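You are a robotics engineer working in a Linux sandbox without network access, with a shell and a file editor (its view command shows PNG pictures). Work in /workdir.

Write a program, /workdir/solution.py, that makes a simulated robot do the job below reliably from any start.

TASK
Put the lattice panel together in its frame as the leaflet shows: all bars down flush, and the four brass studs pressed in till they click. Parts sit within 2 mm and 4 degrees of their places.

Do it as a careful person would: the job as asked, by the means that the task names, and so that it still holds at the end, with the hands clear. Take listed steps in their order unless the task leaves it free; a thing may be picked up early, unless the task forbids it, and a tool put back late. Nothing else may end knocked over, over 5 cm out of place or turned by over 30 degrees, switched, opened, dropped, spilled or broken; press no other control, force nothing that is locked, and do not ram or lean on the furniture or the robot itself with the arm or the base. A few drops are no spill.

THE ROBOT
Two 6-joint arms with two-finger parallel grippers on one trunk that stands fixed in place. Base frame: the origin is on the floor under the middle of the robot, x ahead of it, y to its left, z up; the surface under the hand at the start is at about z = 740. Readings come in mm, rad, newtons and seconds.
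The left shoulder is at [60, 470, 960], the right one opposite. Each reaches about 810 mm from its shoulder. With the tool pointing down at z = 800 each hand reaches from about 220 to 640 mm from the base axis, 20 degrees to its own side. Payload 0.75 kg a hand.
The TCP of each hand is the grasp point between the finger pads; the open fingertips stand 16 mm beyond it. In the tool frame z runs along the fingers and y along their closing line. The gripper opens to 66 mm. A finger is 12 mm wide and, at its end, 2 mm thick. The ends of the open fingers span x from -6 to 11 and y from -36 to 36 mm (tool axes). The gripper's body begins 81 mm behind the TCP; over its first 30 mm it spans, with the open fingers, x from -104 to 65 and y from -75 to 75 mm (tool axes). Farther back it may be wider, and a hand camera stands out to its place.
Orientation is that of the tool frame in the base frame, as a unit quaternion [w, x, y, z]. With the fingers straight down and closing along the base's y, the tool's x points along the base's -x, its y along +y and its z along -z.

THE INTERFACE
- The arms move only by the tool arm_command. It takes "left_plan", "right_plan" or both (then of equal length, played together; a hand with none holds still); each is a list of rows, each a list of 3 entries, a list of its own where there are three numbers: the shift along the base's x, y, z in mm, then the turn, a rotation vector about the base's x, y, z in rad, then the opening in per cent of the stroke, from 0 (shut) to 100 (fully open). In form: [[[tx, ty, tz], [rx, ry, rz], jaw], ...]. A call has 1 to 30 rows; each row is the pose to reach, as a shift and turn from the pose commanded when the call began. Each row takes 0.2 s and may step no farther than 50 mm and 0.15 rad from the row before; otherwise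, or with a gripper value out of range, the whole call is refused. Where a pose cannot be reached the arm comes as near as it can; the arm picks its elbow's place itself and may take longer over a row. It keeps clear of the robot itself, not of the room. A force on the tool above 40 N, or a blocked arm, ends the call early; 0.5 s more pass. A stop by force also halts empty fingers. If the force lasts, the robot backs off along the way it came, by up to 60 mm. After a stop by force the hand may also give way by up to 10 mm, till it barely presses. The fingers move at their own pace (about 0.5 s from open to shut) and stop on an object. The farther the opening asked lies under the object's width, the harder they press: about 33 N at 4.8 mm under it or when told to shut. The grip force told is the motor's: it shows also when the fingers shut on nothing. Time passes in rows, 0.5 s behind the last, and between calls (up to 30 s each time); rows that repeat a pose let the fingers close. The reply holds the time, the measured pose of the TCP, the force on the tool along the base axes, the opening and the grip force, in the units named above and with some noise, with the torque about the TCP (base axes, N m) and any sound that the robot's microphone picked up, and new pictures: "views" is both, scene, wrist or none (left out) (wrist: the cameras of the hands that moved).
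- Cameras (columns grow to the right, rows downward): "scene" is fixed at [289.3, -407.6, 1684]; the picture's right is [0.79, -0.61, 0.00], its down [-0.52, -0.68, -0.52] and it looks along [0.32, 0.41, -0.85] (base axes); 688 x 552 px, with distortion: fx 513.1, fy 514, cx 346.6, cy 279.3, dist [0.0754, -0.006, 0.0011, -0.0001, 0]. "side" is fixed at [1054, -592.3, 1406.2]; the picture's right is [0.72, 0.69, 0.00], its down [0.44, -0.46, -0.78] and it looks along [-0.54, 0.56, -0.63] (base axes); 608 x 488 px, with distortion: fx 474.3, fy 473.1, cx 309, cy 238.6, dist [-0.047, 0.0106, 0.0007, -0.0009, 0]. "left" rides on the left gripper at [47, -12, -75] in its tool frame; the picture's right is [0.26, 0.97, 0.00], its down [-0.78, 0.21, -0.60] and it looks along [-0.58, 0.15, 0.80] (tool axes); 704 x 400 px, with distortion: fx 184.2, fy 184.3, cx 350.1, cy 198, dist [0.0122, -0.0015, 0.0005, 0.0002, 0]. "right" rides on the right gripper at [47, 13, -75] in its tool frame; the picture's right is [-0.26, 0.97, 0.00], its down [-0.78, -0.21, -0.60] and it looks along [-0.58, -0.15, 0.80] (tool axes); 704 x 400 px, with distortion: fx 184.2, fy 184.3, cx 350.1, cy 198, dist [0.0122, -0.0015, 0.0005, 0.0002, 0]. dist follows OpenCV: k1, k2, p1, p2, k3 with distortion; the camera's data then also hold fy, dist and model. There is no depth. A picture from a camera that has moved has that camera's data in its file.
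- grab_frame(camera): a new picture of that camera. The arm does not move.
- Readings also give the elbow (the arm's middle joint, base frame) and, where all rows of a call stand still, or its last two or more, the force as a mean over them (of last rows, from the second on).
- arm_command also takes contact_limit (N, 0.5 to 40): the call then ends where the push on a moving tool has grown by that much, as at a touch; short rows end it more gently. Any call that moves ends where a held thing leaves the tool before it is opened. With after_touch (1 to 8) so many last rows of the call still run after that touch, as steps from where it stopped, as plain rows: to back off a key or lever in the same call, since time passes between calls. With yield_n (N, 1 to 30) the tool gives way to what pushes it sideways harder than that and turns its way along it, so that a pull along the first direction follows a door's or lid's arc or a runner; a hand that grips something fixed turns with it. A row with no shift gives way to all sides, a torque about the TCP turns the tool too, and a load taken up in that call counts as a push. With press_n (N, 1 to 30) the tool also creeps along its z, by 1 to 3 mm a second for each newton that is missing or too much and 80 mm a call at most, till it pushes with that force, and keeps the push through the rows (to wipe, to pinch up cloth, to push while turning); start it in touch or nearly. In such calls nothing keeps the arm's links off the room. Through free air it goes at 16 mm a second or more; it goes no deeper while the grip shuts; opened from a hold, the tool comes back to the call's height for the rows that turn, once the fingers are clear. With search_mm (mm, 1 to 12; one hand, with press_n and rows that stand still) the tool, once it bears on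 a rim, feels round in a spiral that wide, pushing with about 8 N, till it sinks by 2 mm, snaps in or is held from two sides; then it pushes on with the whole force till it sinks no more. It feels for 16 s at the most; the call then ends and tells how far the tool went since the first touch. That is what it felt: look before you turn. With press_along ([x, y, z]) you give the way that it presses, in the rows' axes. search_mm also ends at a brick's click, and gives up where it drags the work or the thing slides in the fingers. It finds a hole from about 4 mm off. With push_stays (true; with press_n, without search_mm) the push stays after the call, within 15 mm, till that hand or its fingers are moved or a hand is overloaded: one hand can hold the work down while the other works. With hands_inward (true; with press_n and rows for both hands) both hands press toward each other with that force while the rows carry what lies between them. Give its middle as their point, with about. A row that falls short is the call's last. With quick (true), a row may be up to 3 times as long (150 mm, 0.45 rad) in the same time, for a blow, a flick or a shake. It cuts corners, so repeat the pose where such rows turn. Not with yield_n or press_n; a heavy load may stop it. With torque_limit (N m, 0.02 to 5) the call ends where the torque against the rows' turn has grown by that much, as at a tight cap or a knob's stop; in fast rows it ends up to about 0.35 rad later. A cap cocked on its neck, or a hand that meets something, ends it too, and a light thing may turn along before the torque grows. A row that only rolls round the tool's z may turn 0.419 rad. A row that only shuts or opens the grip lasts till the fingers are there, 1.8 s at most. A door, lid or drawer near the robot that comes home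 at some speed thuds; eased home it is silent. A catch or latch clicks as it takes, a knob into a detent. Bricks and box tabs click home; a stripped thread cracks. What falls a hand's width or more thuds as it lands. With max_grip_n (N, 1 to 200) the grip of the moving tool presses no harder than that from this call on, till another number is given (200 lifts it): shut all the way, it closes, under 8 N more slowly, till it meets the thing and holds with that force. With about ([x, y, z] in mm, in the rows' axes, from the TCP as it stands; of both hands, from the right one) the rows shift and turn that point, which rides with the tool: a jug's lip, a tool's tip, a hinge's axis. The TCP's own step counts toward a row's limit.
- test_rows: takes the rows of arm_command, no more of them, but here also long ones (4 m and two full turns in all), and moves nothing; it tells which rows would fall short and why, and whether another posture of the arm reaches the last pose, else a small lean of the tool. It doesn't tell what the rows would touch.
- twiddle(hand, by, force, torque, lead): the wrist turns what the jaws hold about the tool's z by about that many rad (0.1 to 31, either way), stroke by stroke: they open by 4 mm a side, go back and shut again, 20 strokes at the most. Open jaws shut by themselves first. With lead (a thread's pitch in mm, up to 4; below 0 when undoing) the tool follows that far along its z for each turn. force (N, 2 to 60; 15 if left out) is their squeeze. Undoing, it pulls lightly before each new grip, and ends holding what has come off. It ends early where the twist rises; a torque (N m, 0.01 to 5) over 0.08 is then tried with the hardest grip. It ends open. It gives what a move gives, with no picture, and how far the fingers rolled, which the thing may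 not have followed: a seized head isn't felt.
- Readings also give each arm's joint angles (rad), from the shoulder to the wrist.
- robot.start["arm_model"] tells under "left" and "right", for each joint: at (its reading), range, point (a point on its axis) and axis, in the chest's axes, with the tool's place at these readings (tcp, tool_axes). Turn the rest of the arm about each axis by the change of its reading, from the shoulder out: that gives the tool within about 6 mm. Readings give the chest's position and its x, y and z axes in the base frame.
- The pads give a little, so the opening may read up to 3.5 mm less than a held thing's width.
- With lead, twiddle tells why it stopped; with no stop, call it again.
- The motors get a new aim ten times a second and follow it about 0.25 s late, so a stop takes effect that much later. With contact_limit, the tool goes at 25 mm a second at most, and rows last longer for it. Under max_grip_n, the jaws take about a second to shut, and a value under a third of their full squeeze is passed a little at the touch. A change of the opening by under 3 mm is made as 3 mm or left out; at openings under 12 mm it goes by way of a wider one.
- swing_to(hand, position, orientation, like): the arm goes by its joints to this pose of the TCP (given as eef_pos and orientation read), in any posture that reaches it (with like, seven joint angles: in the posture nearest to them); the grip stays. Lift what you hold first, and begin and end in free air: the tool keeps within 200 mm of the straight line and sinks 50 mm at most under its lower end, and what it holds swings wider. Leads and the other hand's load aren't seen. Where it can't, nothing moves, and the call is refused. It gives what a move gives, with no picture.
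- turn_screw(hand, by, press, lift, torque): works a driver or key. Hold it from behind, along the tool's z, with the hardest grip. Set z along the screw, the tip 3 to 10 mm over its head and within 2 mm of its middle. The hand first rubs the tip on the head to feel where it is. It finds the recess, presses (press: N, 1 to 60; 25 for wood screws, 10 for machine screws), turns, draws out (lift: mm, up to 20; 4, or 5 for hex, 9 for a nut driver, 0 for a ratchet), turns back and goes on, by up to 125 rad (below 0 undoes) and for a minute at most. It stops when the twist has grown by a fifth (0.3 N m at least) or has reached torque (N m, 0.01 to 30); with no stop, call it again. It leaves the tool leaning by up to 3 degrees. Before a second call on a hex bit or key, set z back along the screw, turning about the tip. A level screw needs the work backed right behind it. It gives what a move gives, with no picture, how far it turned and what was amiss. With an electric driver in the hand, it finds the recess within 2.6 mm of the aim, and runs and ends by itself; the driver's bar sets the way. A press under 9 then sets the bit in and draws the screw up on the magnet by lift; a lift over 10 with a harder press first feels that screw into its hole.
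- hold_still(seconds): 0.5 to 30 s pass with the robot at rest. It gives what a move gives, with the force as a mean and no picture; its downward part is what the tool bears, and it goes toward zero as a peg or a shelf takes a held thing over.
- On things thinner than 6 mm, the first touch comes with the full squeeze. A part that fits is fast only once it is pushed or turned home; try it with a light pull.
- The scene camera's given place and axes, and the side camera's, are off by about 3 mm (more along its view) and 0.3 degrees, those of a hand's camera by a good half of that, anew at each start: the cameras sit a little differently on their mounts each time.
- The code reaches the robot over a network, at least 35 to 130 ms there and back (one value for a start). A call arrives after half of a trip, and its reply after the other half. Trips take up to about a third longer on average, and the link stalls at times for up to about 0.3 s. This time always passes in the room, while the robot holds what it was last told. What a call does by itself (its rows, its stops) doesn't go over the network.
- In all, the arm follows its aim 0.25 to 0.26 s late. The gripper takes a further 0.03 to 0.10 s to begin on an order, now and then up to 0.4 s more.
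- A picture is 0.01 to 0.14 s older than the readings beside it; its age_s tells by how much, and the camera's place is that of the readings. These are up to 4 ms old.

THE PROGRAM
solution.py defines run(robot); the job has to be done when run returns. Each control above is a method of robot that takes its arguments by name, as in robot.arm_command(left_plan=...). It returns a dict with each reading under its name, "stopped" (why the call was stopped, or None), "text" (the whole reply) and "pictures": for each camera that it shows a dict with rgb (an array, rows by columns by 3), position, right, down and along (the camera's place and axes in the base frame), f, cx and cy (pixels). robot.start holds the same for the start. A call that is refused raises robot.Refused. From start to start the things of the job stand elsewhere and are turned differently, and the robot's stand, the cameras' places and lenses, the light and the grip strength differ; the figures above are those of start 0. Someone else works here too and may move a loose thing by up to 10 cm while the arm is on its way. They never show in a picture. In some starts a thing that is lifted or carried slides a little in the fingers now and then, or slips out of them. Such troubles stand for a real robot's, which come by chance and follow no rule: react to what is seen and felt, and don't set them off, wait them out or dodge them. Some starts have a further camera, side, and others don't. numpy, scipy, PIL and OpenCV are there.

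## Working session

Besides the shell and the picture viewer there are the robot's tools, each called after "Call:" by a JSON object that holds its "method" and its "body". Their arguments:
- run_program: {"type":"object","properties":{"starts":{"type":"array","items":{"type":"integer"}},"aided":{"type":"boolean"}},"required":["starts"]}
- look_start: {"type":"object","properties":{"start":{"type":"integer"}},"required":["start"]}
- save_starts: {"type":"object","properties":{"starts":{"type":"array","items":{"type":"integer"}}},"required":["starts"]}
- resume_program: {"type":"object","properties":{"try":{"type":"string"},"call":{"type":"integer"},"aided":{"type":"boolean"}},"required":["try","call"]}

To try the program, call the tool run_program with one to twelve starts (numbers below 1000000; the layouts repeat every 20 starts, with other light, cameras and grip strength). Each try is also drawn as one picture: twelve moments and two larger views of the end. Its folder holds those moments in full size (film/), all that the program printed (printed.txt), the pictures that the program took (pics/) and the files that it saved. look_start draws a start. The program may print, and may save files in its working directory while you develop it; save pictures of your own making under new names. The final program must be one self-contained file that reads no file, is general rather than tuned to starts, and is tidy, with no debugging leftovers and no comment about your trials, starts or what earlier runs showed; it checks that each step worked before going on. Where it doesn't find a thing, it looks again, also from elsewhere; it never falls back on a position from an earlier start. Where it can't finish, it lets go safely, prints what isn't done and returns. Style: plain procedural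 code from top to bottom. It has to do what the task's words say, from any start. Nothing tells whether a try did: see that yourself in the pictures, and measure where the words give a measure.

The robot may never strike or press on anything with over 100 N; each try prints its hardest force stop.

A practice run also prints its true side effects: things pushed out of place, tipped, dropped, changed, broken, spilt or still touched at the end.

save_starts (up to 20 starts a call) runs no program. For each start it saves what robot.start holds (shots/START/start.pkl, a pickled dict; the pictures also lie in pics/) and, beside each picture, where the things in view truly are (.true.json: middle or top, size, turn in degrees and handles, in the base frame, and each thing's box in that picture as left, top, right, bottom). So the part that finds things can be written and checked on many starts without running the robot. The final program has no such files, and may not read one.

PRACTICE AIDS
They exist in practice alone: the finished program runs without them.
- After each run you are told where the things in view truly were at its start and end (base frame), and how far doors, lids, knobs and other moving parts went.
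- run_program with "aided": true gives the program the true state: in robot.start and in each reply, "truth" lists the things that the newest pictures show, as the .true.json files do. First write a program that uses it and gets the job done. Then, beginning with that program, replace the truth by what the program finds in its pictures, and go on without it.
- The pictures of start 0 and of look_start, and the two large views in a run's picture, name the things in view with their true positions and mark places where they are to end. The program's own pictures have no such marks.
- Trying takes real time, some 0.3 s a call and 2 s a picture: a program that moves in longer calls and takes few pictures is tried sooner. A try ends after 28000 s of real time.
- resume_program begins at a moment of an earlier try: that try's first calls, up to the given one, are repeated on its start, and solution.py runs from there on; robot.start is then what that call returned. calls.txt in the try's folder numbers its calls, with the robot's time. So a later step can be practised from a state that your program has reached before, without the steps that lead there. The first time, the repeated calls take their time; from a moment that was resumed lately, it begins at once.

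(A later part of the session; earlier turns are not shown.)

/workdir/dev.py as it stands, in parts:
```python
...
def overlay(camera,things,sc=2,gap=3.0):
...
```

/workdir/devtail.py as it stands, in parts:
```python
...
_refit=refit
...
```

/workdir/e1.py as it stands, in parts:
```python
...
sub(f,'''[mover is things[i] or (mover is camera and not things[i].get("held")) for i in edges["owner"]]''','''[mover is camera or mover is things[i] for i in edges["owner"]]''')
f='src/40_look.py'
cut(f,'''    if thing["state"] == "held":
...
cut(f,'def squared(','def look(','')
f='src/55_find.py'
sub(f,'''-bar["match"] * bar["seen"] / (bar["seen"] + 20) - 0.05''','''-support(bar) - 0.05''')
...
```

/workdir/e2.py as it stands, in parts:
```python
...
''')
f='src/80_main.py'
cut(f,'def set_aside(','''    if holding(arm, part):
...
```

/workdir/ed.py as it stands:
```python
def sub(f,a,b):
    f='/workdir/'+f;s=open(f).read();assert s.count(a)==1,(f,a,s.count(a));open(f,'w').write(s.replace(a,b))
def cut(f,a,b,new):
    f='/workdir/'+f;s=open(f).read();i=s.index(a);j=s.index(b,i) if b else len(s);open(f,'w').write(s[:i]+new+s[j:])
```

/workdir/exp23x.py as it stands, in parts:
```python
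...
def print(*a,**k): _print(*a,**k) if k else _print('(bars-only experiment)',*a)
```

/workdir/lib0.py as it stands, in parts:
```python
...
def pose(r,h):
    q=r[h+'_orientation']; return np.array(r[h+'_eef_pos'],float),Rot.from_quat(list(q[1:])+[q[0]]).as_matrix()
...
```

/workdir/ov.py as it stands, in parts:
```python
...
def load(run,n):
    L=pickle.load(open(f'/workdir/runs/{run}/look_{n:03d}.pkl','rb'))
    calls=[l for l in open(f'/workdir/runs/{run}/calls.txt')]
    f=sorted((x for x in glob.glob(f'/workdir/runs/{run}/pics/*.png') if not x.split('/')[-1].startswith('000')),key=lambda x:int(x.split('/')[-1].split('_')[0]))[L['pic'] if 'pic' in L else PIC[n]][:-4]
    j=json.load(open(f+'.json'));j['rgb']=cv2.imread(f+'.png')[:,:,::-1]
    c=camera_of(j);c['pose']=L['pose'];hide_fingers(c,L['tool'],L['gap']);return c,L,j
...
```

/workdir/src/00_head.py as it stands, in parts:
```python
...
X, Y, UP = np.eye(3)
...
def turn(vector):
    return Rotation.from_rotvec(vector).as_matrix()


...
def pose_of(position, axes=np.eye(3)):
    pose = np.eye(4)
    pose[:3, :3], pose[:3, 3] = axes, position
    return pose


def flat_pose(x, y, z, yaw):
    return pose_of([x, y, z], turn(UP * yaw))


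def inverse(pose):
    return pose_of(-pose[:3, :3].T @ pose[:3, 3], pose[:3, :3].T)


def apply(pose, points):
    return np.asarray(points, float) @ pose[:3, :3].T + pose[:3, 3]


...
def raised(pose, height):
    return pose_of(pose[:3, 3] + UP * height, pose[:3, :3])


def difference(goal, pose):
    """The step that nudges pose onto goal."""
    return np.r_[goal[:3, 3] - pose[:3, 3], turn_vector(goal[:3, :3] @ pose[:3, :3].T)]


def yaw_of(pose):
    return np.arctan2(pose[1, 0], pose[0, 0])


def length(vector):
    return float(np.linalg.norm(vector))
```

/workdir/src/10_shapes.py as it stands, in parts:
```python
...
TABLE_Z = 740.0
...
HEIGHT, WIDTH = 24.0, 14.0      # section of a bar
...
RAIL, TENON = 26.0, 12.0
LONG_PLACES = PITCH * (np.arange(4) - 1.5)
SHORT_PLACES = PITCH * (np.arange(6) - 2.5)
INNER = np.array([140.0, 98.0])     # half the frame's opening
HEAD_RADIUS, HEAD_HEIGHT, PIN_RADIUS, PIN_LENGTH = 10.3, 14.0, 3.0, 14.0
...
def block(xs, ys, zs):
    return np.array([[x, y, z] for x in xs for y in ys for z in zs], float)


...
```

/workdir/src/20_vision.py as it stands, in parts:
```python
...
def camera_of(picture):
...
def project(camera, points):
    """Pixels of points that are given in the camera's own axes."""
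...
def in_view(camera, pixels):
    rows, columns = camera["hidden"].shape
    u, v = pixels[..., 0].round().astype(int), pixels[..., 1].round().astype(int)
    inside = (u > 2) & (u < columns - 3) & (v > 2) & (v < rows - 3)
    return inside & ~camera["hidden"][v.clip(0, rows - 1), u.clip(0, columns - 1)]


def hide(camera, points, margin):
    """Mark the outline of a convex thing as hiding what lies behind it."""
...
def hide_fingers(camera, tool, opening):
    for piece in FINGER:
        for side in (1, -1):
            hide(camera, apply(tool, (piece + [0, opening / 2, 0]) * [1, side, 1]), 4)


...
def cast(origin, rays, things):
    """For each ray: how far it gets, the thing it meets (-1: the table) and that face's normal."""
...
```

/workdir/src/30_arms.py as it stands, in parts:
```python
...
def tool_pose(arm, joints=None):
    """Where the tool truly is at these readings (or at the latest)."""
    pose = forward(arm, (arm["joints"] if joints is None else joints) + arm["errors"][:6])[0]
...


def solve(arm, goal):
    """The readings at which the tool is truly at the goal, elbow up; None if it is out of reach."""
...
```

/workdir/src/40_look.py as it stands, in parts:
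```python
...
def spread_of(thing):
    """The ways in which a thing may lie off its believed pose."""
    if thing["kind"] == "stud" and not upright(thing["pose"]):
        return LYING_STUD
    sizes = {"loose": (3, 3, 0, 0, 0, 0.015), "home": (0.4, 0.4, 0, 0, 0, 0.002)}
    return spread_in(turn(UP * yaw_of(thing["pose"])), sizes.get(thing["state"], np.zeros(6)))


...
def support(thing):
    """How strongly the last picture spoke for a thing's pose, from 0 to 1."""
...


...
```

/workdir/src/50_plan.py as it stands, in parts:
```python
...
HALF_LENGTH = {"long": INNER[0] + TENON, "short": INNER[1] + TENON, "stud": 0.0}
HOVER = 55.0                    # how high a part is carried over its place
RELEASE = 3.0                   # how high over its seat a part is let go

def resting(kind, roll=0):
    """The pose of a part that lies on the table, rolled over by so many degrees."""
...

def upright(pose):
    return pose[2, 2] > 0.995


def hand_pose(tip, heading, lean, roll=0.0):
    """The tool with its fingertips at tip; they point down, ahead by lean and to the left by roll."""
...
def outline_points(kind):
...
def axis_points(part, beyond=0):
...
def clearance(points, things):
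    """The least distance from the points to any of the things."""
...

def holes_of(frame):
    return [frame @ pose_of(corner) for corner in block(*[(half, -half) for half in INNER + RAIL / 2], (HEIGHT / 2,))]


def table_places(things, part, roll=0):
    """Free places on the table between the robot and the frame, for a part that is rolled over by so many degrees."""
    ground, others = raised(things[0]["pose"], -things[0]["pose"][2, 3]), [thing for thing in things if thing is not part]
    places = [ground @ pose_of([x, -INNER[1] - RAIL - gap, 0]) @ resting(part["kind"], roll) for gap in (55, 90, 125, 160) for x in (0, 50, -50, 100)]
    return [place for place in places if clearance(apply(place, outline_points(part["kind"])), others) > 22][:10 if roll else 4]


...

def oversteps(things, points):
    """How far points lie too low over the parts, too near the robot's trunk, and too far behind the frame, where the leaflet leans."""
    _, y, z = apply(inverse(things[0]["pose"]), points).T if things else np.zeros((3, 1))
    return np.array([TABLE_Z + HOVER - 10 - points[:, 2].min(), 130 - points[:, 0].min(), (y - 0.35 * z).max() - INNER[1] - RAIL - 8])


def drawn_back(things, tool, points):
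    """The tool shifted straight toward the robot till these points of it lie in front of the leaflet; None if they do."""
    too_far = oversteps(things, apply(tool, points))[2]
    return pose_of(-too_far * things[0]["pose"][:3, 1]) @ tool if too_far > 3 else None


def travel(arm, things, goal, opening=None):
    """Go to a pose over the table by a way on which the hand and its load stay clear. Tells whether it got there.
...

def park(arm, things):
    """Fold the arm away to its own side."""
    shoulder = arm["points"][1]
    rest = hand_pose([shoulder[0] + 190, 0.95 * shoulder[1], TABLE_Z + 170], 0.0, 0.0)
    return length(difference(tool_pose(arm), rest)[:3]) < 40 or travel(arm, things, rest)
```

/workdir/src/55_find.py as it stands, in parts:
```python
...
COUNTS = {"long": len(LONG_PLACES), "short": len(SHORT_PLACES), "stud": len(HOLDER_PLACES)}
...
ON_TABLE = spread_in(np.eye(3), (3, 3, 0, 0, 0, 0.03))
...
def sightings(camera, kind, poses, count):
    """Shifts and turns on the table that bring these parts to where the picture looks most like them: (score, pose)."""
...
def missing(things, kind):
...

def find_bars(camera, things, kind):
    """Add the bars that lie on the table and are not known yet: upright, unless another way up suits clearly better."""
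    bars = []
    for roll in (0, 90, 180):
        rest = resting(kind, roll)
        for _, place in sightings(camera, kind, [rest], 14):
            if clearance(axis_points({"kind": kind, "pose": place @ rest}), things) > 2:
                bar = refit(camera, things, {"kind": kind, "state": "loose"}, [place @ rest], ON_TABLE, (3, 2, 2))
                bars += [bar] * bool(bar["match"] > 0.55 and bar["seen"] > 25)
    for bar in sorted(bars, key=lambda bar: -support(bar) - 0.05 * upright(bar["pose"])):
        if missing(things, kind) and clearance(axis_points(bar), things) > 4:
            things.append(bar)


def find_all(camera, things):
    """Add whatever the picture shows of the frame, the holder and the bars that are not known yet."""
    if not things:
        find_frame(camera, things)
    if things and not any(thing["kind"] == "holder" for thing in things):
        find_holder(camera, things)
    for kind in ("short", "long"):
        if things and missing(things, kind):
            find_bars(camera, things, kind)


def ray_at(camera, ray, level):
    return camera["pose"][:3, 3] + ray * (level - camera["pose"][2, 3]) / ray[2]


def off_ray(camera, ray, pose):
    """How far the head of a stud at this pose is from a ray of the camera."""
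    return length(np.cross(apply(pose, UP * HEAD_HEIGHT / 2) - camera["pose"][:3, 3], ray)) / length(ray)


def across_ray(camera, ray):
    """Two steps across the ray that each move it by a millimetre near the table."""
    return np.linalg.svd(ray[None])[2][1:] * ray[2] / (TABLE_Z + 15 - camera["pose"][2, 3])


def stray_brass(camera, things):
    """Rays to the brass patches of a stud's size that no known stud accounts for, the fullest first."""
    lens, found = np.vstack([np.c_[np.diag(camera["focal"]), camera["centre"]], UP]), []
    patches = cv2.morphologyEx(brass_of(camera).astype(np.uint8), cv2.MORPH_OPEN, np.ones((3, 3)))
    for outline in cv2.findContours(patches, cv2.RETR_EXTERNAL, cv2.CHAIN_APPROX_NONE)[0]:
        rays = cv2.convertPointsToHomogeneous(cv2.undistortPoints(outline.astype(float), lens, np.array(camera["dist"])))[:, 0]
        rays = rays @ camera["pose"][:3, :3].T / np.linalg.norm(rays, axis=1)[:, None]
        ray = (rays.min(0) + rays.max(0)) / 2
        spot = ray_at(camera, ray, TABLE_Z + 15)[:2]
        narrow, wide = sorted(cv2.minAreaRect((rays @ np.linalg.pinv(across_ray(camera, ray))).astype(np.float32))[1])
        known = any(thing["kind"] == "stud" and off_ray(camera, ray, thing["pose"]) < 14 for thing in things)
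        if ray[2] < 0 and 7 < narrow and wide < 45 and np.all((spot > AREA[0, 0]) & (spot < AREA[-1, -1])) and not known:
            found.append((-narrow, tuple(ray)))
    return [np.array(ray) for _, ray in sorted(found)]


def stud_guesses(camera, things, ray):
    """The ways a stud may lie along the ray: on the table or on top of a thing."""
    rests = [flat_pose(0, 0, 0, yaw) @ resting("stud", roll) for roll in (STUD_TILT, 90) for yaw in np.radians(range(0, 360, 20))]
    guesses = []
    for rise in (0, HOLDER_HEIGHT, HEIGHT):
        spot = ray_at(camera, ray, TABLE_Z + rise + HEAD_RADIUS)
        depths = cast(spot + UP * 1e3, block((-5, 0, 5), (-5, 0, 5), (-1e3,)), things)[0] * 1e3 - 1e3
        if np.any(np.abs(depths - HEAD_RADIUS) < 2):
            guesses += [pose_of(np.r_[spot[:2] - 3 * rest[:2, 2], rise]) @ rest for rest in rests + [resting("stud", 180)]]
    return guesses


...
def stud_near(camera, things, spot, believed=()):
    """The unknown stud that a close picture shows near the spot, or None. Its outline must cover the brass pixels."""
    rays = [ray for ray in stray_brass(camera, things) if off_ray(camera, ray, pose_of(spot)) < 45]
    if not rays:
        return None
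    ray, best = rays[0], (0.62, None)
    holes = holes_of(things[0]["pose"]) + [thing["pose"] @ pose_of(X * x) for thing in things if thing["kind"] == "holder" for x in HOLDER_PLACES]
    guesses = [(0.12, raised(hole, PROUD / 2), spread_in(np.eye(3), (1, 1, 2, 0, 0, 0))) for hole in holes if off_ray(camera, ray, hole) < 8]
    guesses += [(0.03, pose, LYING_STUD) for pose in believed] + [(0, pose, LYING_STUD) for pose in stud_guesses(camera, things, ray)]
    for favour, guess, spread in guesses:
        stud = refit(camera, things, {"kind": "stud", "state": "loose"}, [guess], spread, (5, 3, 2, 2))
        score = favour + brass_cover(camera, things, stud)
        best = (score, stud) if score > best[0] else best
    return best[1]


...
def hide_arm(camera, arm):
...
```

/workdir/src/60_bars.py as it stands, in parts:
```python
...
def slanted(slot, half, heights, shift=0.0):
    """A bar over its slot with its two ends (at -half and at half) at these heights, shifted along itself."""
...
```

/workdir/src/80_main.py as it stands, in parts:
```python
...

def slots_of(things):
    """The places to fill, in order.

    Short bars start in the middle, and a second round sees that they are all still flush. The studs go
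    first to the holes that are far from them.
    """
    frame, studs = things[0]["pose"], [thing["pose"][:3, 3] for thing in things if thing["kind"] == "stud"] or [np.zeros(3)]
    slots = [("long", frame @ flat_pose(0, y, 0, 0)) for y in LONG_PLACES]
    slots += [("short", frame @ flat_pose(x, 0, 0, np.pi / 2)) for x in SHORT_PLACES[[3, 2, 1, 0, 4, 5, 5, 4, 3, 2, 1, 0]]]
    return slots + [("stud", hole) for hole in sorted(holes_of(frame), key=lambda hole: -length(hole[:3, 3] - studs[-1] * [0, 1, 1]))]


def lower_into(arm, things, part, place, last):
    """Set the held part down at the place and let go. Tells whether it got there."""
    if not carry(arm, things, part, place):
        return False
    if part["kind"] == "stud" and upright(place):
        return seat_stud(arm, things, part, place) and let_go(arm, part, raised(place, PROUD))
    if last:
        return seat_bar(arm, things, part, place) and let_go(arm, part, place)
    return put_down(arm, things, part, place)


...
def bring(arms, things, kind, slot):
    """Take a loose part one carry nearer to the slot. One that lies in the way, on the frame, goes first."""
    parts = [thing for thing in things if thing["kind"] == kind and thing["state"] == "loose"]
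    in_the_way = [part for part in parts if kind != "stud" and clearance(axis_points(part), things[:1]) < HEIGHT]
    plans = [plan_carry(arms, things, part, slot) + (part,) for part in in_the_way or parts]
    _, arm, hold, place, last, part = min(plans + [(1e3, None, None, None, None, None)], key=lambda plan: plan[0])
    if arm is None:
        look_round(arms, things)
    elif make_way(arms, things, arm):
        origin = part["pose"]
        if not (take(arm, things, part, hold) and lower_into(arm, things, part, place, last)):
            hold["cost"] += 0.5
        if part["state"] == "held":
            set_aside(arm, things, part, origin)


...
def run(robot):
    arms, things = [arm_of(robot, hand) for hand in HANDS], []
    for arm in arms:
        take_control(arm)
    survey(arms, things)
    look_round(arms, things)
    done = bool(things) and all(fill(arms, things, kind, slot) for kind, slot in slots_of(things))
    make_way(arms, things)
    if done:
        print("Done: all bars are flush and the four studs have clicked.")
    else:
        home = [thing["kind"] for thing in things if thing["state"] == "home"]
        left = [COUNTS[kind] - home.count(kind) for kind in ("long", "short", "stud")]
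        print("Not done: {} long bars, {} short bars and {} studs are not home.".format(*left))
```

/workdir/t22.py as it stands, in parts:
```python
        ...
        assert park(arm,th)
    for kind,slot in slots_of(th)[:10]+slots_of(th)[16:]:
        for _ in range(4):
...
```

View /workdir/pics/a1.png

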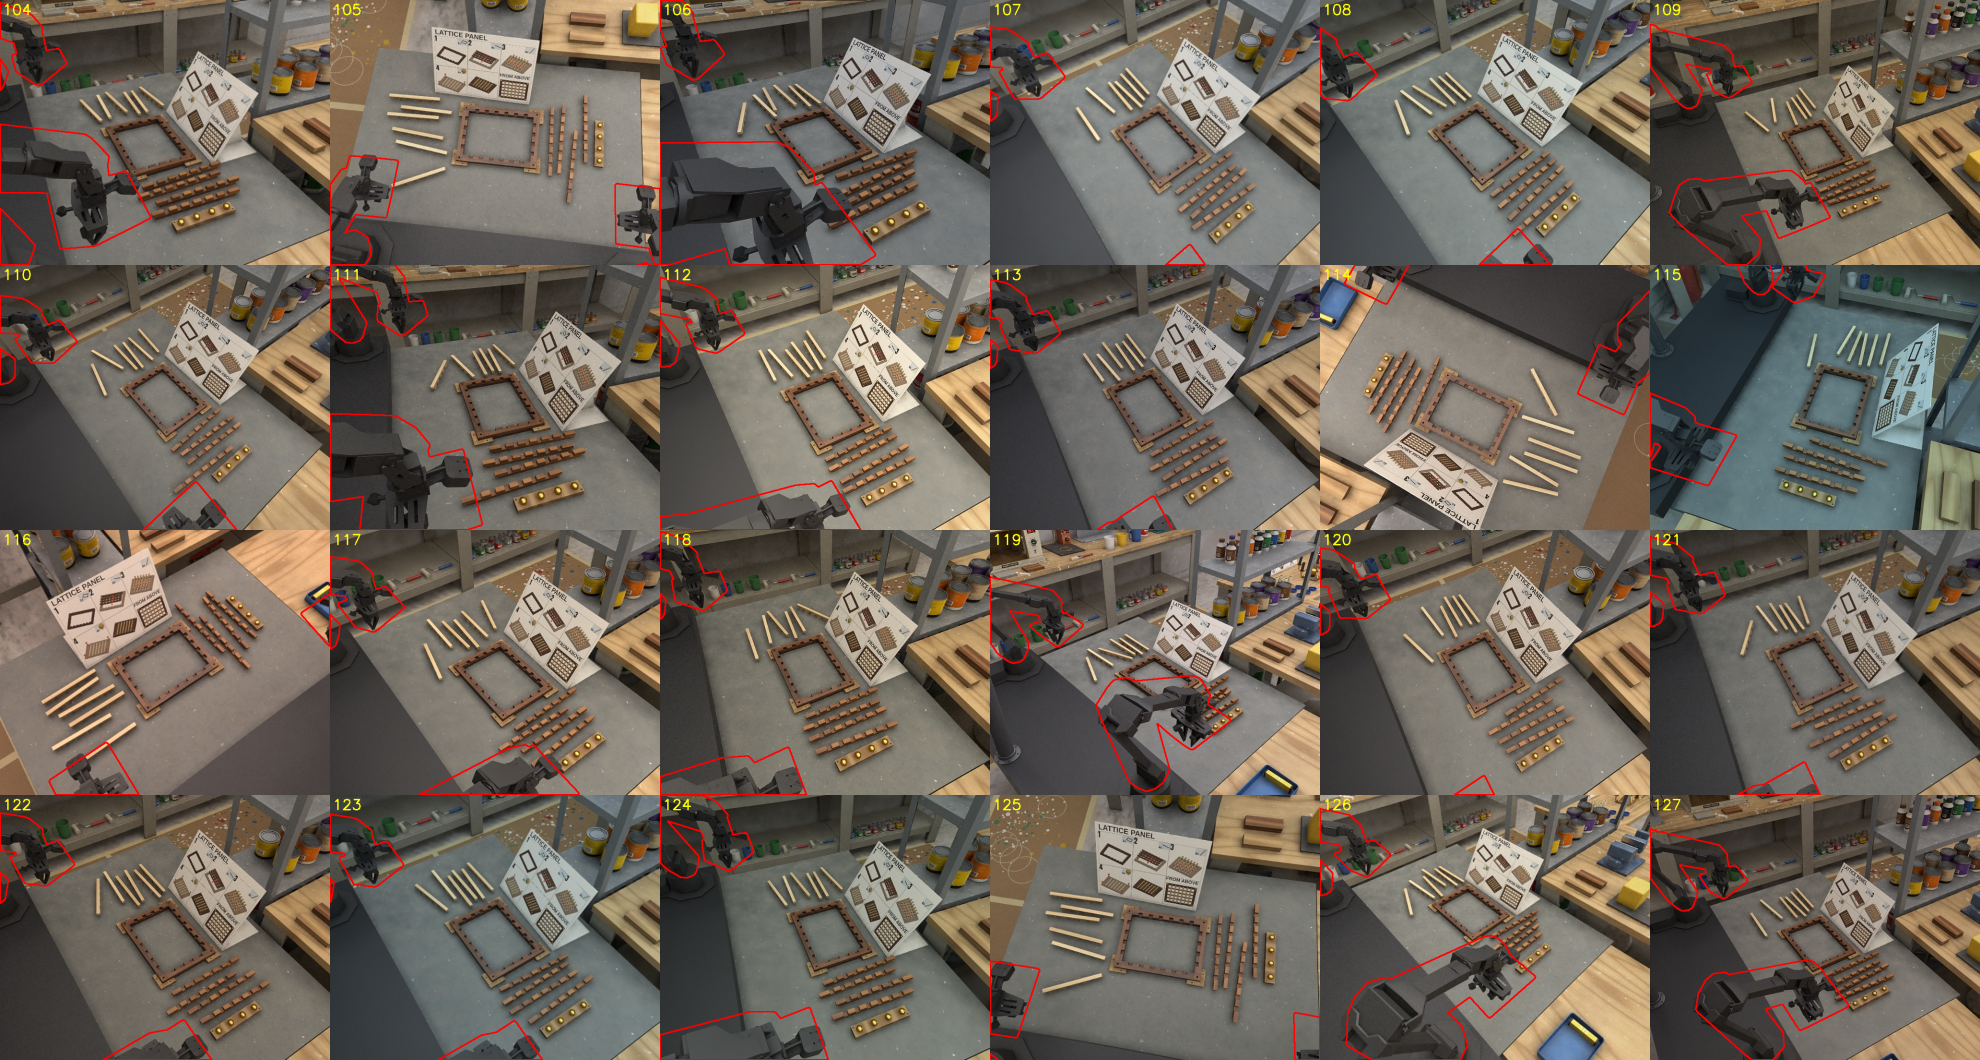

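```bash
cd /workdir; cat > t24.py <<'E'
exec(open('/workdir/dev.py').read())
def cam(f):
    j=json.load(open(f+'.json'));j['rgb']=cv2.imread(f+'.png')[:,:,::-1];return camera_of(j),j
W=block(np.arange(380,800,20),np.arange(-410,500,20),(752,))
for d in sorted(glob.glob('runs/02[67]*')):
    S=sorted(glob.glob(d+'/pics/*scene.png'),key=lambda x:int(x.split('/')[-1].split('_')[0]));c,j=cam(S[2][:-4])
    arms,th,n=pickle.load(open(sorted(glob.glob(d+'/state_*.pkl'))[1],'rb'));px=project(c,apply(inverse(c['pose']),W));base=in_view(c,px).sum();s=''
    for a in arms:
        sh=a['points'][1];side=np.sign(sh[1]);s+=' | '
        for r,z in ((190,170),(280,120)):
          for yaw in (-60,-30,0,30,60,90):
            h=np.radians(yaw)*side;c['hidden'][:]=0;a['joints']=solve(a,hand_pose([sh[0]+r*np.cos(h),sh[1]+r*np.sin(h),TABLE_Z+z],h,0))
            if a['joints'] is None: s+='  -';continue
            hide_arm(c,a);s+='%3d'%(100*(base-in_view(c,px).sum())/len(W))
          s+='  '
    print(d[-3:],'%3d'%(100*base/len(W)),s)
print(arms[0]['range'],arms[0]['points'])
E
python3 t24.py
```

```text
104 100  |   0  0  0  0  0  0    0  0  0  0  0  0   |   0  1  7  1  0  0    0 14 24  6  0  0  
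105 100  |   0  0  0  0  0  0    0  5  1  0  0  0   |   0  0  0  0  0  0    0  4  0  0  0  0  
106  99  |   0  0  0  0  0  0    0  0  0  0  0  0   |   0  5 11  0  0  0    0 23 28  3  0  0  
107  99  |   0  0  0  0  0  0    0  2  0  0  0  0   |   0  0  0  0  0  0    0  5  1  0  0  0  
108 100  |   0  0  0  0  0  0    0  1  0  0  0  0   |   0  1  0  0  0  0    0  6  2  0  0  0  
109 100  |   0  0  0  0  0  0    0  1  0  0  0  0   |   0  2  5  1  0  0    0  8 12  2  0  0  
110 100  |   0  0  0  0  0  0    0  2  0  0  0  0   |   0  1  0  0  0  0    0  5  1  0  0  0  
111 100  |   0  0  0  0  0  0    0  0  0  0  0  0   |   0  0  1  0  0  0    0  4  9  0  0  0  
112 100  |   0  0  0  0  0  0    0  1  0  0  0  0   |   0  1  2  0  0  0    0  5  5  0  0  0  
113 100  |   0  0  0  0  0  0    0  1  0  0  0  0   |   0  0  0  0  0  0    0  4  2  0  0  0  
114 100  |   0  0  0  0  0  0    0  0  0  0  0  0   |   0  0  0  0  0  0    0  0  0  0  0  0  
115 100  |   0  0  0  0  0  0    0  0  0  0  0  0   |   0  0  0  0  0  0    0  0  0  0  0  0  
116 100  |   0  1  2  0  0  0    0  6  4  0  0  0   |   0  0  0  0  0  0    0  1  0  0  0  0  
117  99  |   0  0  0  0  0  0    0  2  0  0  0  0   |   0  4  4  0  0  0    0  9  7  0  0  0  
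118  99  |   0  0  0  0  0  0    0  0  0  0  0  0   |   0  0  0  0  0  0    0  3  3  0  0  0  
119 100  |   0  0  0  0  0  0    3  1  0  0  0  0   |  14 24 38 37 33 27   23 36 50 42 32 21  
120  99  |   0  0  0  0  0  0    0  1  0  0  0  0   |   0  0  0  0  0  0    0  3  1  0  0  0  
121  99  |   0  0  0  0  0  0    0  0  0  0  0  0   |   0  0  0  0  0  0    0  3  2  0  0  0  
122  99  |   0  0  0  0  0  0    0  1  0  0  0  0   |   0  1  1  0  0  0    0  5  3  0  0  0  
123  99  |   0  0  0  0  0  0    0  2  0  0  0  0   |   0  1  1  0  0  0    0  5  3  0  0  0  
124 100  |   0  0  0  0  0  0    0  0  0  0  0  0   |   0  0  0  0  0  0    0  4  4  0  0  0  
125 100  |   0  0  0  0  0  0    0  4  0  0  0  0   |   0  0  0  0  0  0    0  2  0  0  0  0  
126 100  |   0  0  0  0  0  0    1  1  0  0  0  0   |   0  9  9  2  0  0    2 15 18  5  0  0  
127 100  |   0  0  0  0  0  0    0  1  0  0  0  0   |   0  6 10  4  0  0    1 13 19  8  0  0  
[[-3.05  3.05]
 [-1.82  1.22]
 [ 0.03  3.11]
 [-3.05  3.05]
 [-1.83  2.2 ]
 [-3.05  3.05]] [[  59.9  470.   912.1]
 [  59.9  470.   960.1]
 [ 180.3  352.5 1215.5]
 [ 322.1  214.1 1189.1]
 [ 393.1  144.8 1175.8]
 [ 391.2  146.5 1071.1]]
```

```bash
cd /workdir; cat > t25.py <<'E'
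exec(open('/workdir/dev.py').read())
def cam(f):
    j=json.load(open(f+'.json'));j['rgb']=cv2.imread(f+'.png')[:,:,::-1];return camera_of(j),j
ims=[]
for f in ('shots/0/pics/000_side','shots/3/pics/000_side','shots/0/pics/000_scene'):
    c,j=cam(f);im=cv2.resize((j['rgb'][:,:,::-1]/255)**.55*255,None,fx=1.2,fy=1.2).astype(np.uint8)
    for (x,z),col in (((160,870),(0,0,255)),((160,820),(0,255,0)),((200,870),(255,0,0))):
        P=apply(inverse(c['pose']),block((x,),np.arange(-600,601,25),(z,)))
        for q in project(c,P[P[:,2]>50]): cv2.circle(im,tuple((q*1.2).round().astype(int).tolist()),2,col,-1)
    ims.append(im[:580,:660])
cv2.imwrite('pics/a1.png',np.hstack(ims))
E
python3 t25.py
```

```text
(no output)
```

View /workdir/pics/a1.png

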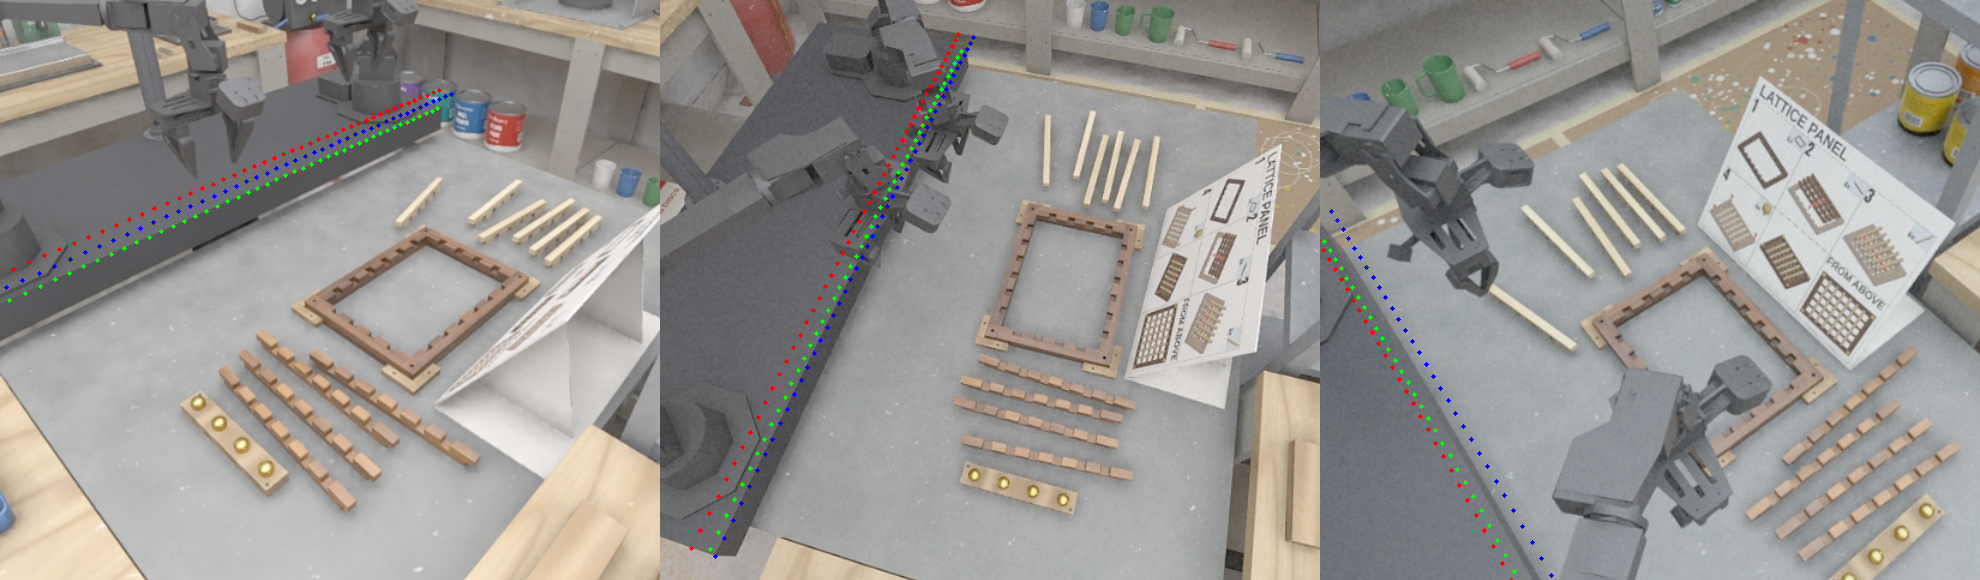

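```bash
cd /workdir; python3 - <<'E'
from ed import *
cut('src/50_plan.py','def oversteps(','def drawn_back(','''def oversteps(things, points):
    """How far points lie too low over the parts, too near the robot's stand, and too far behind the frame, where the leaflet leans."""
    _, y, z = apply(inverse(things[0]["pose"]), points).T if things else np.zeros((3, 1))
    return np.array([TABLE_Z + HOVER - 10 - points[:, 2].min(), (STAND_EDGE - points[:, [0, 2]]).min(1).max() + 25,
                     (y - 0.35 * z).max() - INNER[1] - RAIL - 8])


''')
sub('src/50_plan.py','RELEASE = 3.0 ','STAND_EDGE = np.array([170.0, 820.0])   # x and z of the front edge of the robot\'s stand\nRELEASE = 3.0 ')
cut('src/50_plan.py','def park(',None,'''def park(arm, things):
    """Fold the arm away over the stand, where it hides the least of the table."""
    shoulder = arm["points"][1]
    heading = -np.sign(shoulder[1]) * np.radians(60)
    rest = hand_pose(np.r_[shoulder[:2], STAND_EDGE[1] + 90] + turn(UP * heading) @ X * 190, heading, 0.0)
    return length(difference(tool_pose(arm), rest)[:3]) < 40 or travel(arm, things, rest)
''')
E
sed -n 1,12p src/50_plan.py
(python3 t22.py q 0 1 2 3 4 5 6 7 8 9 > /tmp/q1.txt 2>&1 &
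python3 t22.py q 10 11 12 13 14 15 16 17 18 19 > /tmp/q2.txt 2>&1; wait); cat /tmp/q1.txt /tmp/q2.txt | sed 's/\[carry . [0-9]* n2\]//g'
```

```text
# ---------------------------------------------------------------- planning

HALF_LENGTH = {"long": INNER[0] + TENON, "short": INNER[1] + TENON, "stud": 0.0}
HOVER = 55.0                    # how high a part is carried over its place
STAND_EDGE = np.array([170.0, 820.0])   # x and z of the front edge of the robot's stand
RELEASE = 3.0                   # how high over its seat a part is let go


def resting(kind, roll=0):
    """The pose of a part that lies on the table, rolled over by so many degrees."""
start 0     rows 859
start 1    rows 873
start 2     rows 861
start 3      rows 853
start 4      rows 855
start 5     rows 851
start 6    rows 848
start 7      rows 872
start 8     rows 846
start 9      rows 880
start 10     rows 852
start 11     rows 845
start 12      rows 851
start 13     rows 851
start 14     rows 847
start 15      rows 881
start 16     rows 859
start 17    rows 883
start 18      rows 855
start 19      rows 855
```

```bash
cd /workdir; python3 - <<'E'
from ed import *
cut('src/55_find.py','def find_bars(','def find_all(','''def ray_at(camera, ray, level):
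    return camera["pose"][:3, 3] + ray * (level - camera["pose"][2, 3]) / ray[2]


def ground_under(things, points):
    """The level of the highest surface at each of the points."""
    eye = points.mean(0) + UP * 1e5
    return eye[2] + cast(eye, points - eye, things)[0] * (points[:, 2] - eye[2])


def come_to_rest(camera, things, kind, pose):
    """The pose of a bar that the camera sees as this level one, if it lies on the things and has tipped as far as it can."""
    over_ground = pose[2, 3] - apply(pose, outline_points(kind))[:, 2].min()
    ends, shares, slopes = axis_points({"kind": kind, "pose": pose}, -4)[[0, -1]], np.linspace(-1, 1, 100), np.arange(-40, 41)
    for _ in range(2):
        middles = (ground_under(things, np.linspace(*ends, len(shares))) - np.outer(slopes, shares)).max(1)
        levels = middles.min() + over_ground + slopes[middles.argmin()] * shares[[0, -1]]
        ends = np.array([ray_at(camera, end - camera["pose"][:3, 3], level) for end, level in zip(ends, levels)])
    way = (ends[1] - ends[0]) / length(ends[1] - ends[0])
    return pose_of(ends.mean(0), turn(np.cross(pose[:3, 0], way)) @ pose[:3, :3])


def find_bars(camera, things, kind):
    """Add the bars that are not known yet: upright on the table, unless another way to lie suits clearly better."""
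    alike, camera = [thing for thing in things if thing["kind"] == kind], dict(camera, hidden=camera["hidden"].copy())
    for bar in alike:
        hide(camera, apply(bar["pose"], outline_points(kind)), 0)
    guesses = []
    for roll, rise in product((0, 90, 180), (0, HEIGHT / 2, HEIGHT)):
        level = raised(resting(kind, roll), rise)
        for _, place in sightings(camera, kind, [level], 8 if rise else 14):
            rest = come_to_rest(camera, things, kind, place @ level)
            guesses += [rest] * bool(abs(rest[2, 3] - level[2, 3]) < 8)
            for slot in slots_of(things[0]["pose"], kind):
                if roll == rise == 0 and length(difference(place, slot)[:2]) < 12 and abs(place[:3, 0] @ slot[:3, 1]) < 0.06:
                    guesses += [slanted(slot, HALF_LENGTH[kind], heights) for heights in product((0, HEIGHT / 2), repeat=2)]
    bars = [refit(camera, things, {"kind": kind, "state": "loose"}, [guess], ON_TABLE, (3, 2, 2)) for guess in guesses]
    for bar in sorted(bars, key=lambda bar: -support(bar) - 0.05 * upright(bar["pose"]) + 0.03 * perched(bar)):
        if missing(things, kind) and bar["match"] > 0.55 and bar["seen"] > 25 and not any(same_bar(camera, bar, other) for other in alike):
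            things.append(bar)
            alike.append(bar)


def same_bar(camera, bar, other):
    """Whether the camera sees much of a bar where it sees the other."""
    eye = camera["pose"][:3, 3]
    return np.mean(cast(eye, axis_points(bar) - eye, [other])[1] == 0) > 0.3


''')
cut('src/55_find.py','def ray_at(camera, ray, level):\n    return camera["pose"][:3, 3] + ray * (level - camera["pose"][2, 3]) / ray[2]\n\n\ndef off_ray','def off_ray','')
sub('src/55_find.py','''        depths = cast(spot + UP * 1e3, block((-5, 0, 5), (-5, 0, 5), (-1e3,)), things)[0] * 1e3 - 1e3
        if np.any(np.abs(depths - HEAD_RADIUS) < 2):
''','''        if np.any(np.abs(ground_under(things, spot + block((-5, 0, 5), (-5, 0, 5), (0,))) - TABLE_Z - rise) < 2):
''')
sub('src/50_plan.py','''    return pose[2, 2] > 0.995
''','''    return pose[2, 2] > 0.9 and abs(pose[2, 1]) < 0.1


def perched(part):
    """Whether a part is a bar that lies on top of something, if only with one end."""
    return part["kind"] in ("long", "short") and part["pose"][2, 3] > TABLE_Z + HEIGHT / 2 + 2
''')
cut('src/50_plan.py','def holes_of(','def table_places(','''def slots_of(frame, kind):
    """The seats of this kind of part; those of the short bars from the middle outward."""
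    if kind == "long":
        return [frame @ pose_of(Y * y) for y in LONG_PLACES]
    if kind == "short":
        return [frame @ flat_pose(x, 0, 0, np.pi / 2) for x in SHORT_PLACES[[3, 2, 1, 0, 4, 5]]]
    return [frame @ pose_of(corner) for corner in block(*[(half, -half) for half in INNER + RAIL / 2], (HEIGHT / 2,))]


''')
sub('src/50_plan.py','holes_of(things[0]["pose"])','slots_of(things[0]["pose"], "stud")')
sub('src/55_find.py','holes_of(things[0]["pose"])','slots_of(things[0]["pose"], "stud")')
cut('src/80_main.py','def slots_of(','def lower_into(','''def steps_of(things):
    """The slots to fill, in order: (kind, slot).

    A second round over the short bars sees that they are all still flush. The studs go first to the holes
    that are far from them.
    """
    frame, studs = things[0]["pose"], [thing["pose"][:3, 3] for thing in things if thing["kind"] == "stud"] or [np.zeros(3)]
    shorts = slots_of(frame, "short")
    holes = sorted(slots_of(frame, "stud"), key=lambda hole: -length(hole[:3, 3] - studs[-1] * [0, 1, 1]))
    return [(kind, slot) for kind, slots in (("long", slots_of(frame, "long")), ("short", shorts + shorts[::-1]), ("stud", holes)) for slot in slots]


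''')
sub('src/80_main.py','in slots_of(things))','in steps_of(things))')
sub('src/80_main.py','''One that lies in the way, on the frame, goes first."""''','''One that lies in the way, on the frame or on others, goes first."""''')
sub('src/80_main.py','if kind != "stud" and clearance(axis_points(part), things[:1]) < HEIGHT]','if perched(part) or kind != "stud" and clearance(axis_points(part), things[:1]) < HEIGHT]')
sub('src/40_look.py','''    sizes = {"loose": (3, 3, 0, 0, 0, 0.015), "home"''','''    sizes = {"loose": (3, 3, 3, 0, 0.02, 0.015) if perched(thing) else (3, 3, 0, 0, 0, 0.015), "home"''')
E
sed -i 's/slots_of(th)/steps_of(th)/g; s/slots_of(things)/steps_of(things)/g' t2.py t22.py exp22.py
cat > t26.py <<'E'
exec(open('/workdir/dev.py').read())
def cam(f):
    j=json.load(open(f+'.json'));j['rgb']=cv2.imread(f+'.png')[:,:,::-1];return camera_of(j),j
def name(t): return '%s(%.0f,%.0f,%.0f yaw %.0f pitch %.0f roll %.0f m%.2f/%d)'%(t['kind'][:2],*t['pose'][:3,3],np.degrees(yaw_of(t['pose'])),np.degrees(np.arcsin(t['pose'][2,0])),np.degrees(np.arctan2(t['pose'][2,1],t['pose'][2,2])),t.get('match',0),t.get('seen',0))
ALL=[];_refit=refit
def refit(*a,**k):
    r=_refit(*a,**k);ALL.append(r);return r
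if __name__=='__main__':
    run='runs/027_start123';S=sorted(glob.glob(run+'/pics/*scene.png'),key=lambda x:int(x.split('/')[-1].split('_')[0]));c,j=cam(S[-1][:-4])
    arms,th,n=pickle.load(open(sorted(glob.glob(run+'/state_*.pkl'))[-1],'rb'));n0=len(th);t0=time.time();find_all(c,th);print(time.time()-t0,[name(t) for t in th[n0:]])
    for t in sorted(ALL,key=lambda t:-support(t))[:12]: print(name(t))
    px=project(c,apply(inverse(c['pose']),np.array([540,0,750.])));x,y=(px-[130,110]).astype(int).clip(0)
    cv2.imwrite('pics/a1.png',np.hstack([cv2.resize(j['rgb'][y:y+220,x:x+260,::-1],None,fx=3,fy=3,interpolation=cv2.INTER_CUBIC),overlay(c,th,3,2)[3*y:3*y+660,3*x:3*x+780]]))
E
python3 t26.py
```

```text
7.115216970443726 ['lo(487,-36,771 yaw 87 pitch 0 roll 90 m0.68/100)']
lo(487,-36,771 yaw 87 pitch 0 roll 90 m0.68/100)
lo(481,-46,770 yaw 86 pitch -7 roll 180 m0.46/104)
lo(486,-73,768 yaw 85 pitch -7 roll 90 m0.39/108)
lo(484,-121,770 yaw 90 pitch 9 roll 90 m0.36/129)
lo(484,5,767 yaw 86 pitch -5 roll 180 m0.38/93)
lo(482,-34,769 yaw 86 pitch -6 roll -0 m0.35/98)
lo(478,-44,770 yaw 87 pitch -6 roll 180 m0.32/115)
lo(478,-126,774 yaw 91 pitch 9 roll -0 m0.25/155)
lo(478,-34,769 yaw 89 pitch -6 roll -0 m0.24/120)
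lo(484,12,766 yaw 86 pitch -5 roll -0 m0.24/90)
lo(479,-165,770 yaw 91 pitch 7 roll -0 m0.21/166)
lo(479,57,765 yaw 91 pitch 5 roll -0 m0.21/138)
```

View /workdir/pics/a1.png

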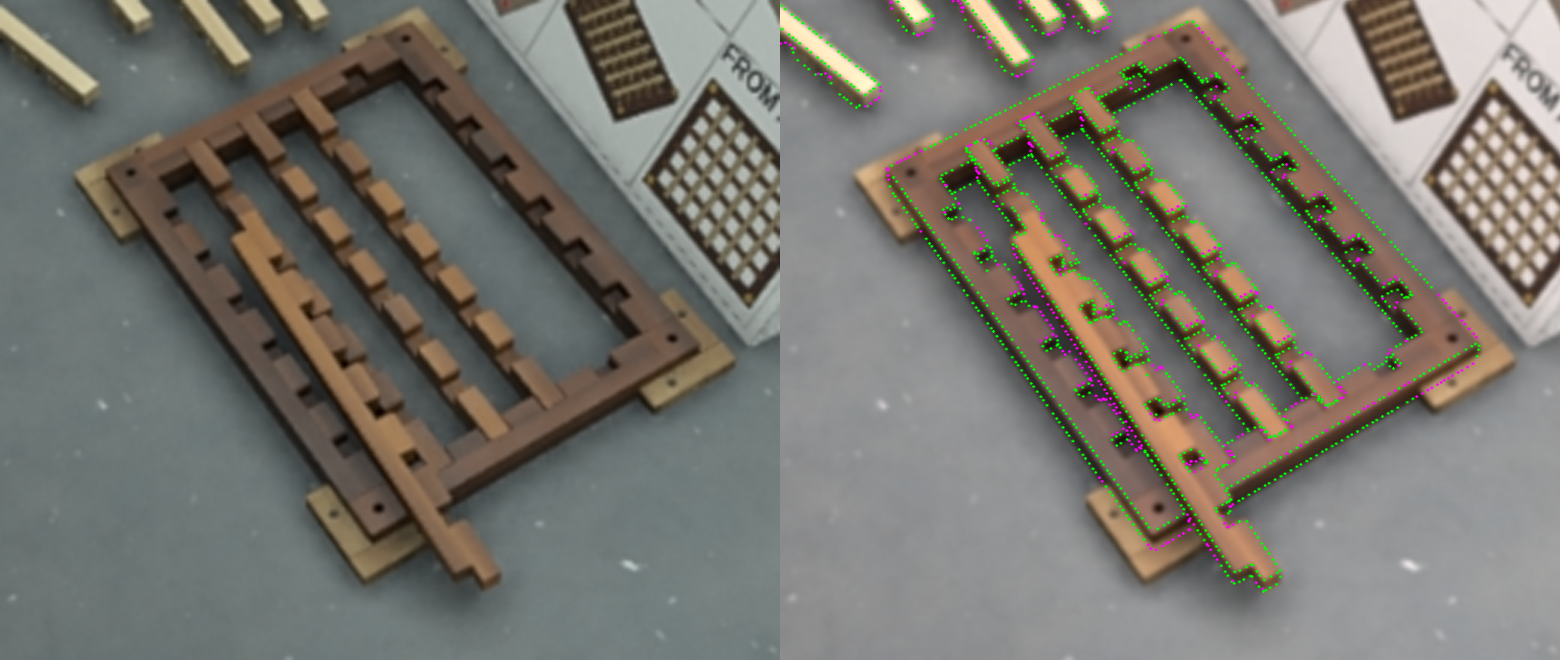

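```bash
cd /workdir; cat > t27.py <<'E'
__name__='x';exec(open('/workdir/t26.py').read());exec(open('/workdir/ov.py').read().split('PIC=')[0].split('\n')[0]);
import re
def load(run,f):
    L=pickle.load(open(f,'rb'))
    p=sorted((x for x in glob.glob(f'{run}/pics/*.png') if not x.split('/')[-1].startswith('000')),key=lambda x:int(x.split('/')[-1].split('_')[0]))
    c,j=cam(p[L['pic']][:-4]);c['pose']=L['pose'];hide_fingers(c,L['tool'],L['gap']);return c,L,p
COUNTS['long']+=1;COUNTS['short']+=1
rng=np.random.default_rng(int(sys.argv[1]))
for run in sorted(glob.glob('runs/02[67]*'))[int(sys.argv[1])::2]:
    if run[-3:] in('119','120','123'): continue
    Ls=sorted(glob.glob(run+'/look_*.pkl'));done=0
    for f in rng.permutation(Ls):
        c,L,p=load(run,f)
        if any(t['state']=='held' for t in L['things']) or len(L['things'])<16 or 'scene' not in p[L['pic']-1]: continue
        for which,cc in (('hand',c),('scene',cam(p[L['pic']-1][:-4])[0])):
            th=[dict(t,unsure=False) for t in L['things']];n0=len(th);ALL.clear();t0=time.time();find_all(cc,th)
            b=max([t for t in ALL if t['seen']>25],key=support,default=None)
            print(f[5:],which,'%.0fs'%(time.time()-t0),'FALSE' if len(th)>n0 else '',[name(t) for t in th[n0:]] or (b and name(b)),flush=True)
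        done+=1
        if done==2: break
E
(timeout 560 python3 t27.py 0 > /tmp/q1.txt 2>&1 &
timeout 560 python3 t27.py 1 > /tmp/q2.txt 2>&1; wait); cat /tmp/q1.txt /tmp/q2.txt | cut -c1-200
```

```text
026_start104/look_667.pkl hand 14s  None
026_start104/look_667.pkl scene 14s  lo(538,-397,776 yaw -177 pitch 4 roll 90 m0.24/199)
026_start104/look_096.pkl hand 14s  None
026_start104/look_096.pkl scene 15s  sh(775,-575,747 yaw 180 pitch 0 roll 90 m0.26/143)
026_start106/look_244.pkl hand 15s  None
026_start106/look_244.pkl scene 15s  lo(565,-139,752 yaw 0 pitch 0 roll 180 m0.28/168)
026_start106/look_474.pkl hand 14s  None
026_start106/look_474.pkl scene 15s  lo(577,-390,772 yaw -178 pitch 3 roll 90 m0.33/228)
026_start108/look_137.pkl hand 14s  sh(646,-434,777 yaw 127 pitch 5 roll -180 m0.31/39)
026_start108/look_137.pkl scene 14s  None
026_start108/look_120.pkl hand 15s  None
026_start108/look_120.pkl scene 14s  None
026_start110/look_120.pkl hand 14s  None
026_start110/look_120.pkl scene 14s  None
026_start110/look_190.pkl hand 14s  None
026_start110/look_190.pkl scene 13s  None
026_start112/look_136.pkl hand 14s  None
026_start112/look_136.pkl scene 14s  lo(570,-133,752 yaw 0 pitch 0 roll 180 m0.28/141)
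026_start112/look_270.pkl hand 14s  None
026_start112/look_270.pkl scene 13s  None
026_start114/look_511.pkl hand 13s  None
026_start114/look_511.pkl scene 13s  lo(582,-367,765 yaw -0 pitch 0 roll 90 m0.38/146)
026_start114/look_073.pkl hand 13s  None
026_start114/look_073.pkl scene 14s  None
027_start116/look_077.pkl hand 14s  None
027_start116/look_077.pkl scene 14s  sh(375,-584,747 yaw -180 pitch 0 roll 90 m0.29/91)
027_start116/look_553.pkl hand 15s  None
027_start116/look_553.pkl scene 15s  lo(625,-375,769 yaw -3 pitch -3 roll 90 m0.39/137)
027_start118/look_289.pkl hand 15s  None
027_start118/look_289.pkl scene 16s  lo(576,-138,752 yaw -0 pitch 0 roll 180 m0.28/145)
027_start118/look_373.pkl hand 15s  None
027_start118/look_373.pkl scene 15s  lo(576,-138,752 yaw -0 pitch 0 roll 180 m0.28/145)
027_start122/look_181.pkl hand 15s  None
027_start122/look_181.pkl scene 15s  None
027_start122/look_367.pkl hand 15s  None
027_start122/look_367.pkl scene 14s  None
027_start124/look_221.pkl hand 14s  None
027_start124/look_221.pkl scene 15s  lo(570,-142,752 yaw 0 pitch 0 roll 180 m0.29/143)
026_start105/look_416.pkl hand 14s  None
026_start105/look_416.pkl scene 14s  lo(621,-366,775 yaw 177 pitch 9 roll 90 m0.35/143)
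026_start105/look_226.pkl hand 14s  None
026_start105/look_226.pkl scene 14s  lo(575,-365,777 yaw 180 pitch 0 roll 90 m0.29/145)
026_start107/look_376.pkl hand 15s  None
026_start107/look_376.pkl scene 15s  None
026_start107/look_559.pkl hand 15s  lo(552,-407,776 yaw 4 pitch -5 roll 90 m0.21/302)
026_start107/look_559.pkl scene 15s  lo(577,-381,774 yaw 0 pitch -5 roll 90 m0.07/182)
026_start109/look_515.pkl hand 14s  None
026_start109/look_515.pkl scene 15s  lo(623,-399,769 yaw -178 pitch 4 roll 90 m0.36/130)
026_start109/look_093.pkl hand 14s  sh(620,-386,783 yaw 129 pitch 6 roll 0 m0.09/57)
026_start109/look_093.pkl scene 14s  lo(569,-147,752 yaw 0 pitch 0 roll 180 m0.31/115)
026_start111/look_346.pkl hand 14s  None
026_start111/look_346.pkl scene 14s  lo(563,-149,752 yaw 0 pitch 0 roll 180 m0.28/165)
026_start111/look_427.pkl hand 14s  None
026_start111/look_427.pkl scene 13s  lo(563,-149,752 yaw 0 pitch 0 roll 180 m0.28/165)
026_start113/look_165.pkl hand 13s  None
026_start113/look_165.pkl scene 13s  None
026_start113/look_079.pkl hand 14s  None
026_start113/look_079.pkl scene 14s  lo(567,-140,752 yaw -0 pitch 0 roll 180 m0.42/130)
026_start115/look_607.pkl hand 13s  None
026_start115/look_607.pkl scene 13s  lo(546,-391,773 yaw -179 pitch 3 roll 90 m0.38/186)
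026_start115/look_201.pkl hand 14s  None
026_start115/look_201.pkl scene 14s  lo(572,-139,752 yaw -0 pitch 0 roll 180 m0.28/144)
027_start117/look_557.pkl hand 14s  None
027_start117/look_557.pkl scene 14s  lo(571,-140,752 yaw -0 pitch 0 roll 180 m0.28/137)
027_start117/look_100.pkl hand 15s  None
027_start117/look_100.pkl scene 15s  lo(571,-140,752 yaw -0 pitch 0 roll 180 m0.28/137)
027_start121/look_078.pkl hand 15s  None
027_start121/look_078.pkl scene 16s  lo(575,-134,752 yaw 0 pitch 0 roll 180 m0.39/130)
027_start121/look_191.pkl hand 15s  None
027_start121/look_191.pkl scene 15s  None
027_start125/look_007.pkl hand 15s  None
027_start125/look_007.pkl scene 15s  lo(786,629,752 yaw -0 pitch 0 roll 180 m0.07/126)
027_start125/look_136.pkl hand 15s  None
027_start125/look_136.pkl scene 14s  lo(786,629,752 yaw -0 pitch 0 roll 180 m0.07/126)
027_start127/look_145.pkl hand 14s  None
027_start127/look_145.pkl scene 15s  sh(480,-587,752 yaw -0 pitch 0 roll 0 m0.32/92)
```

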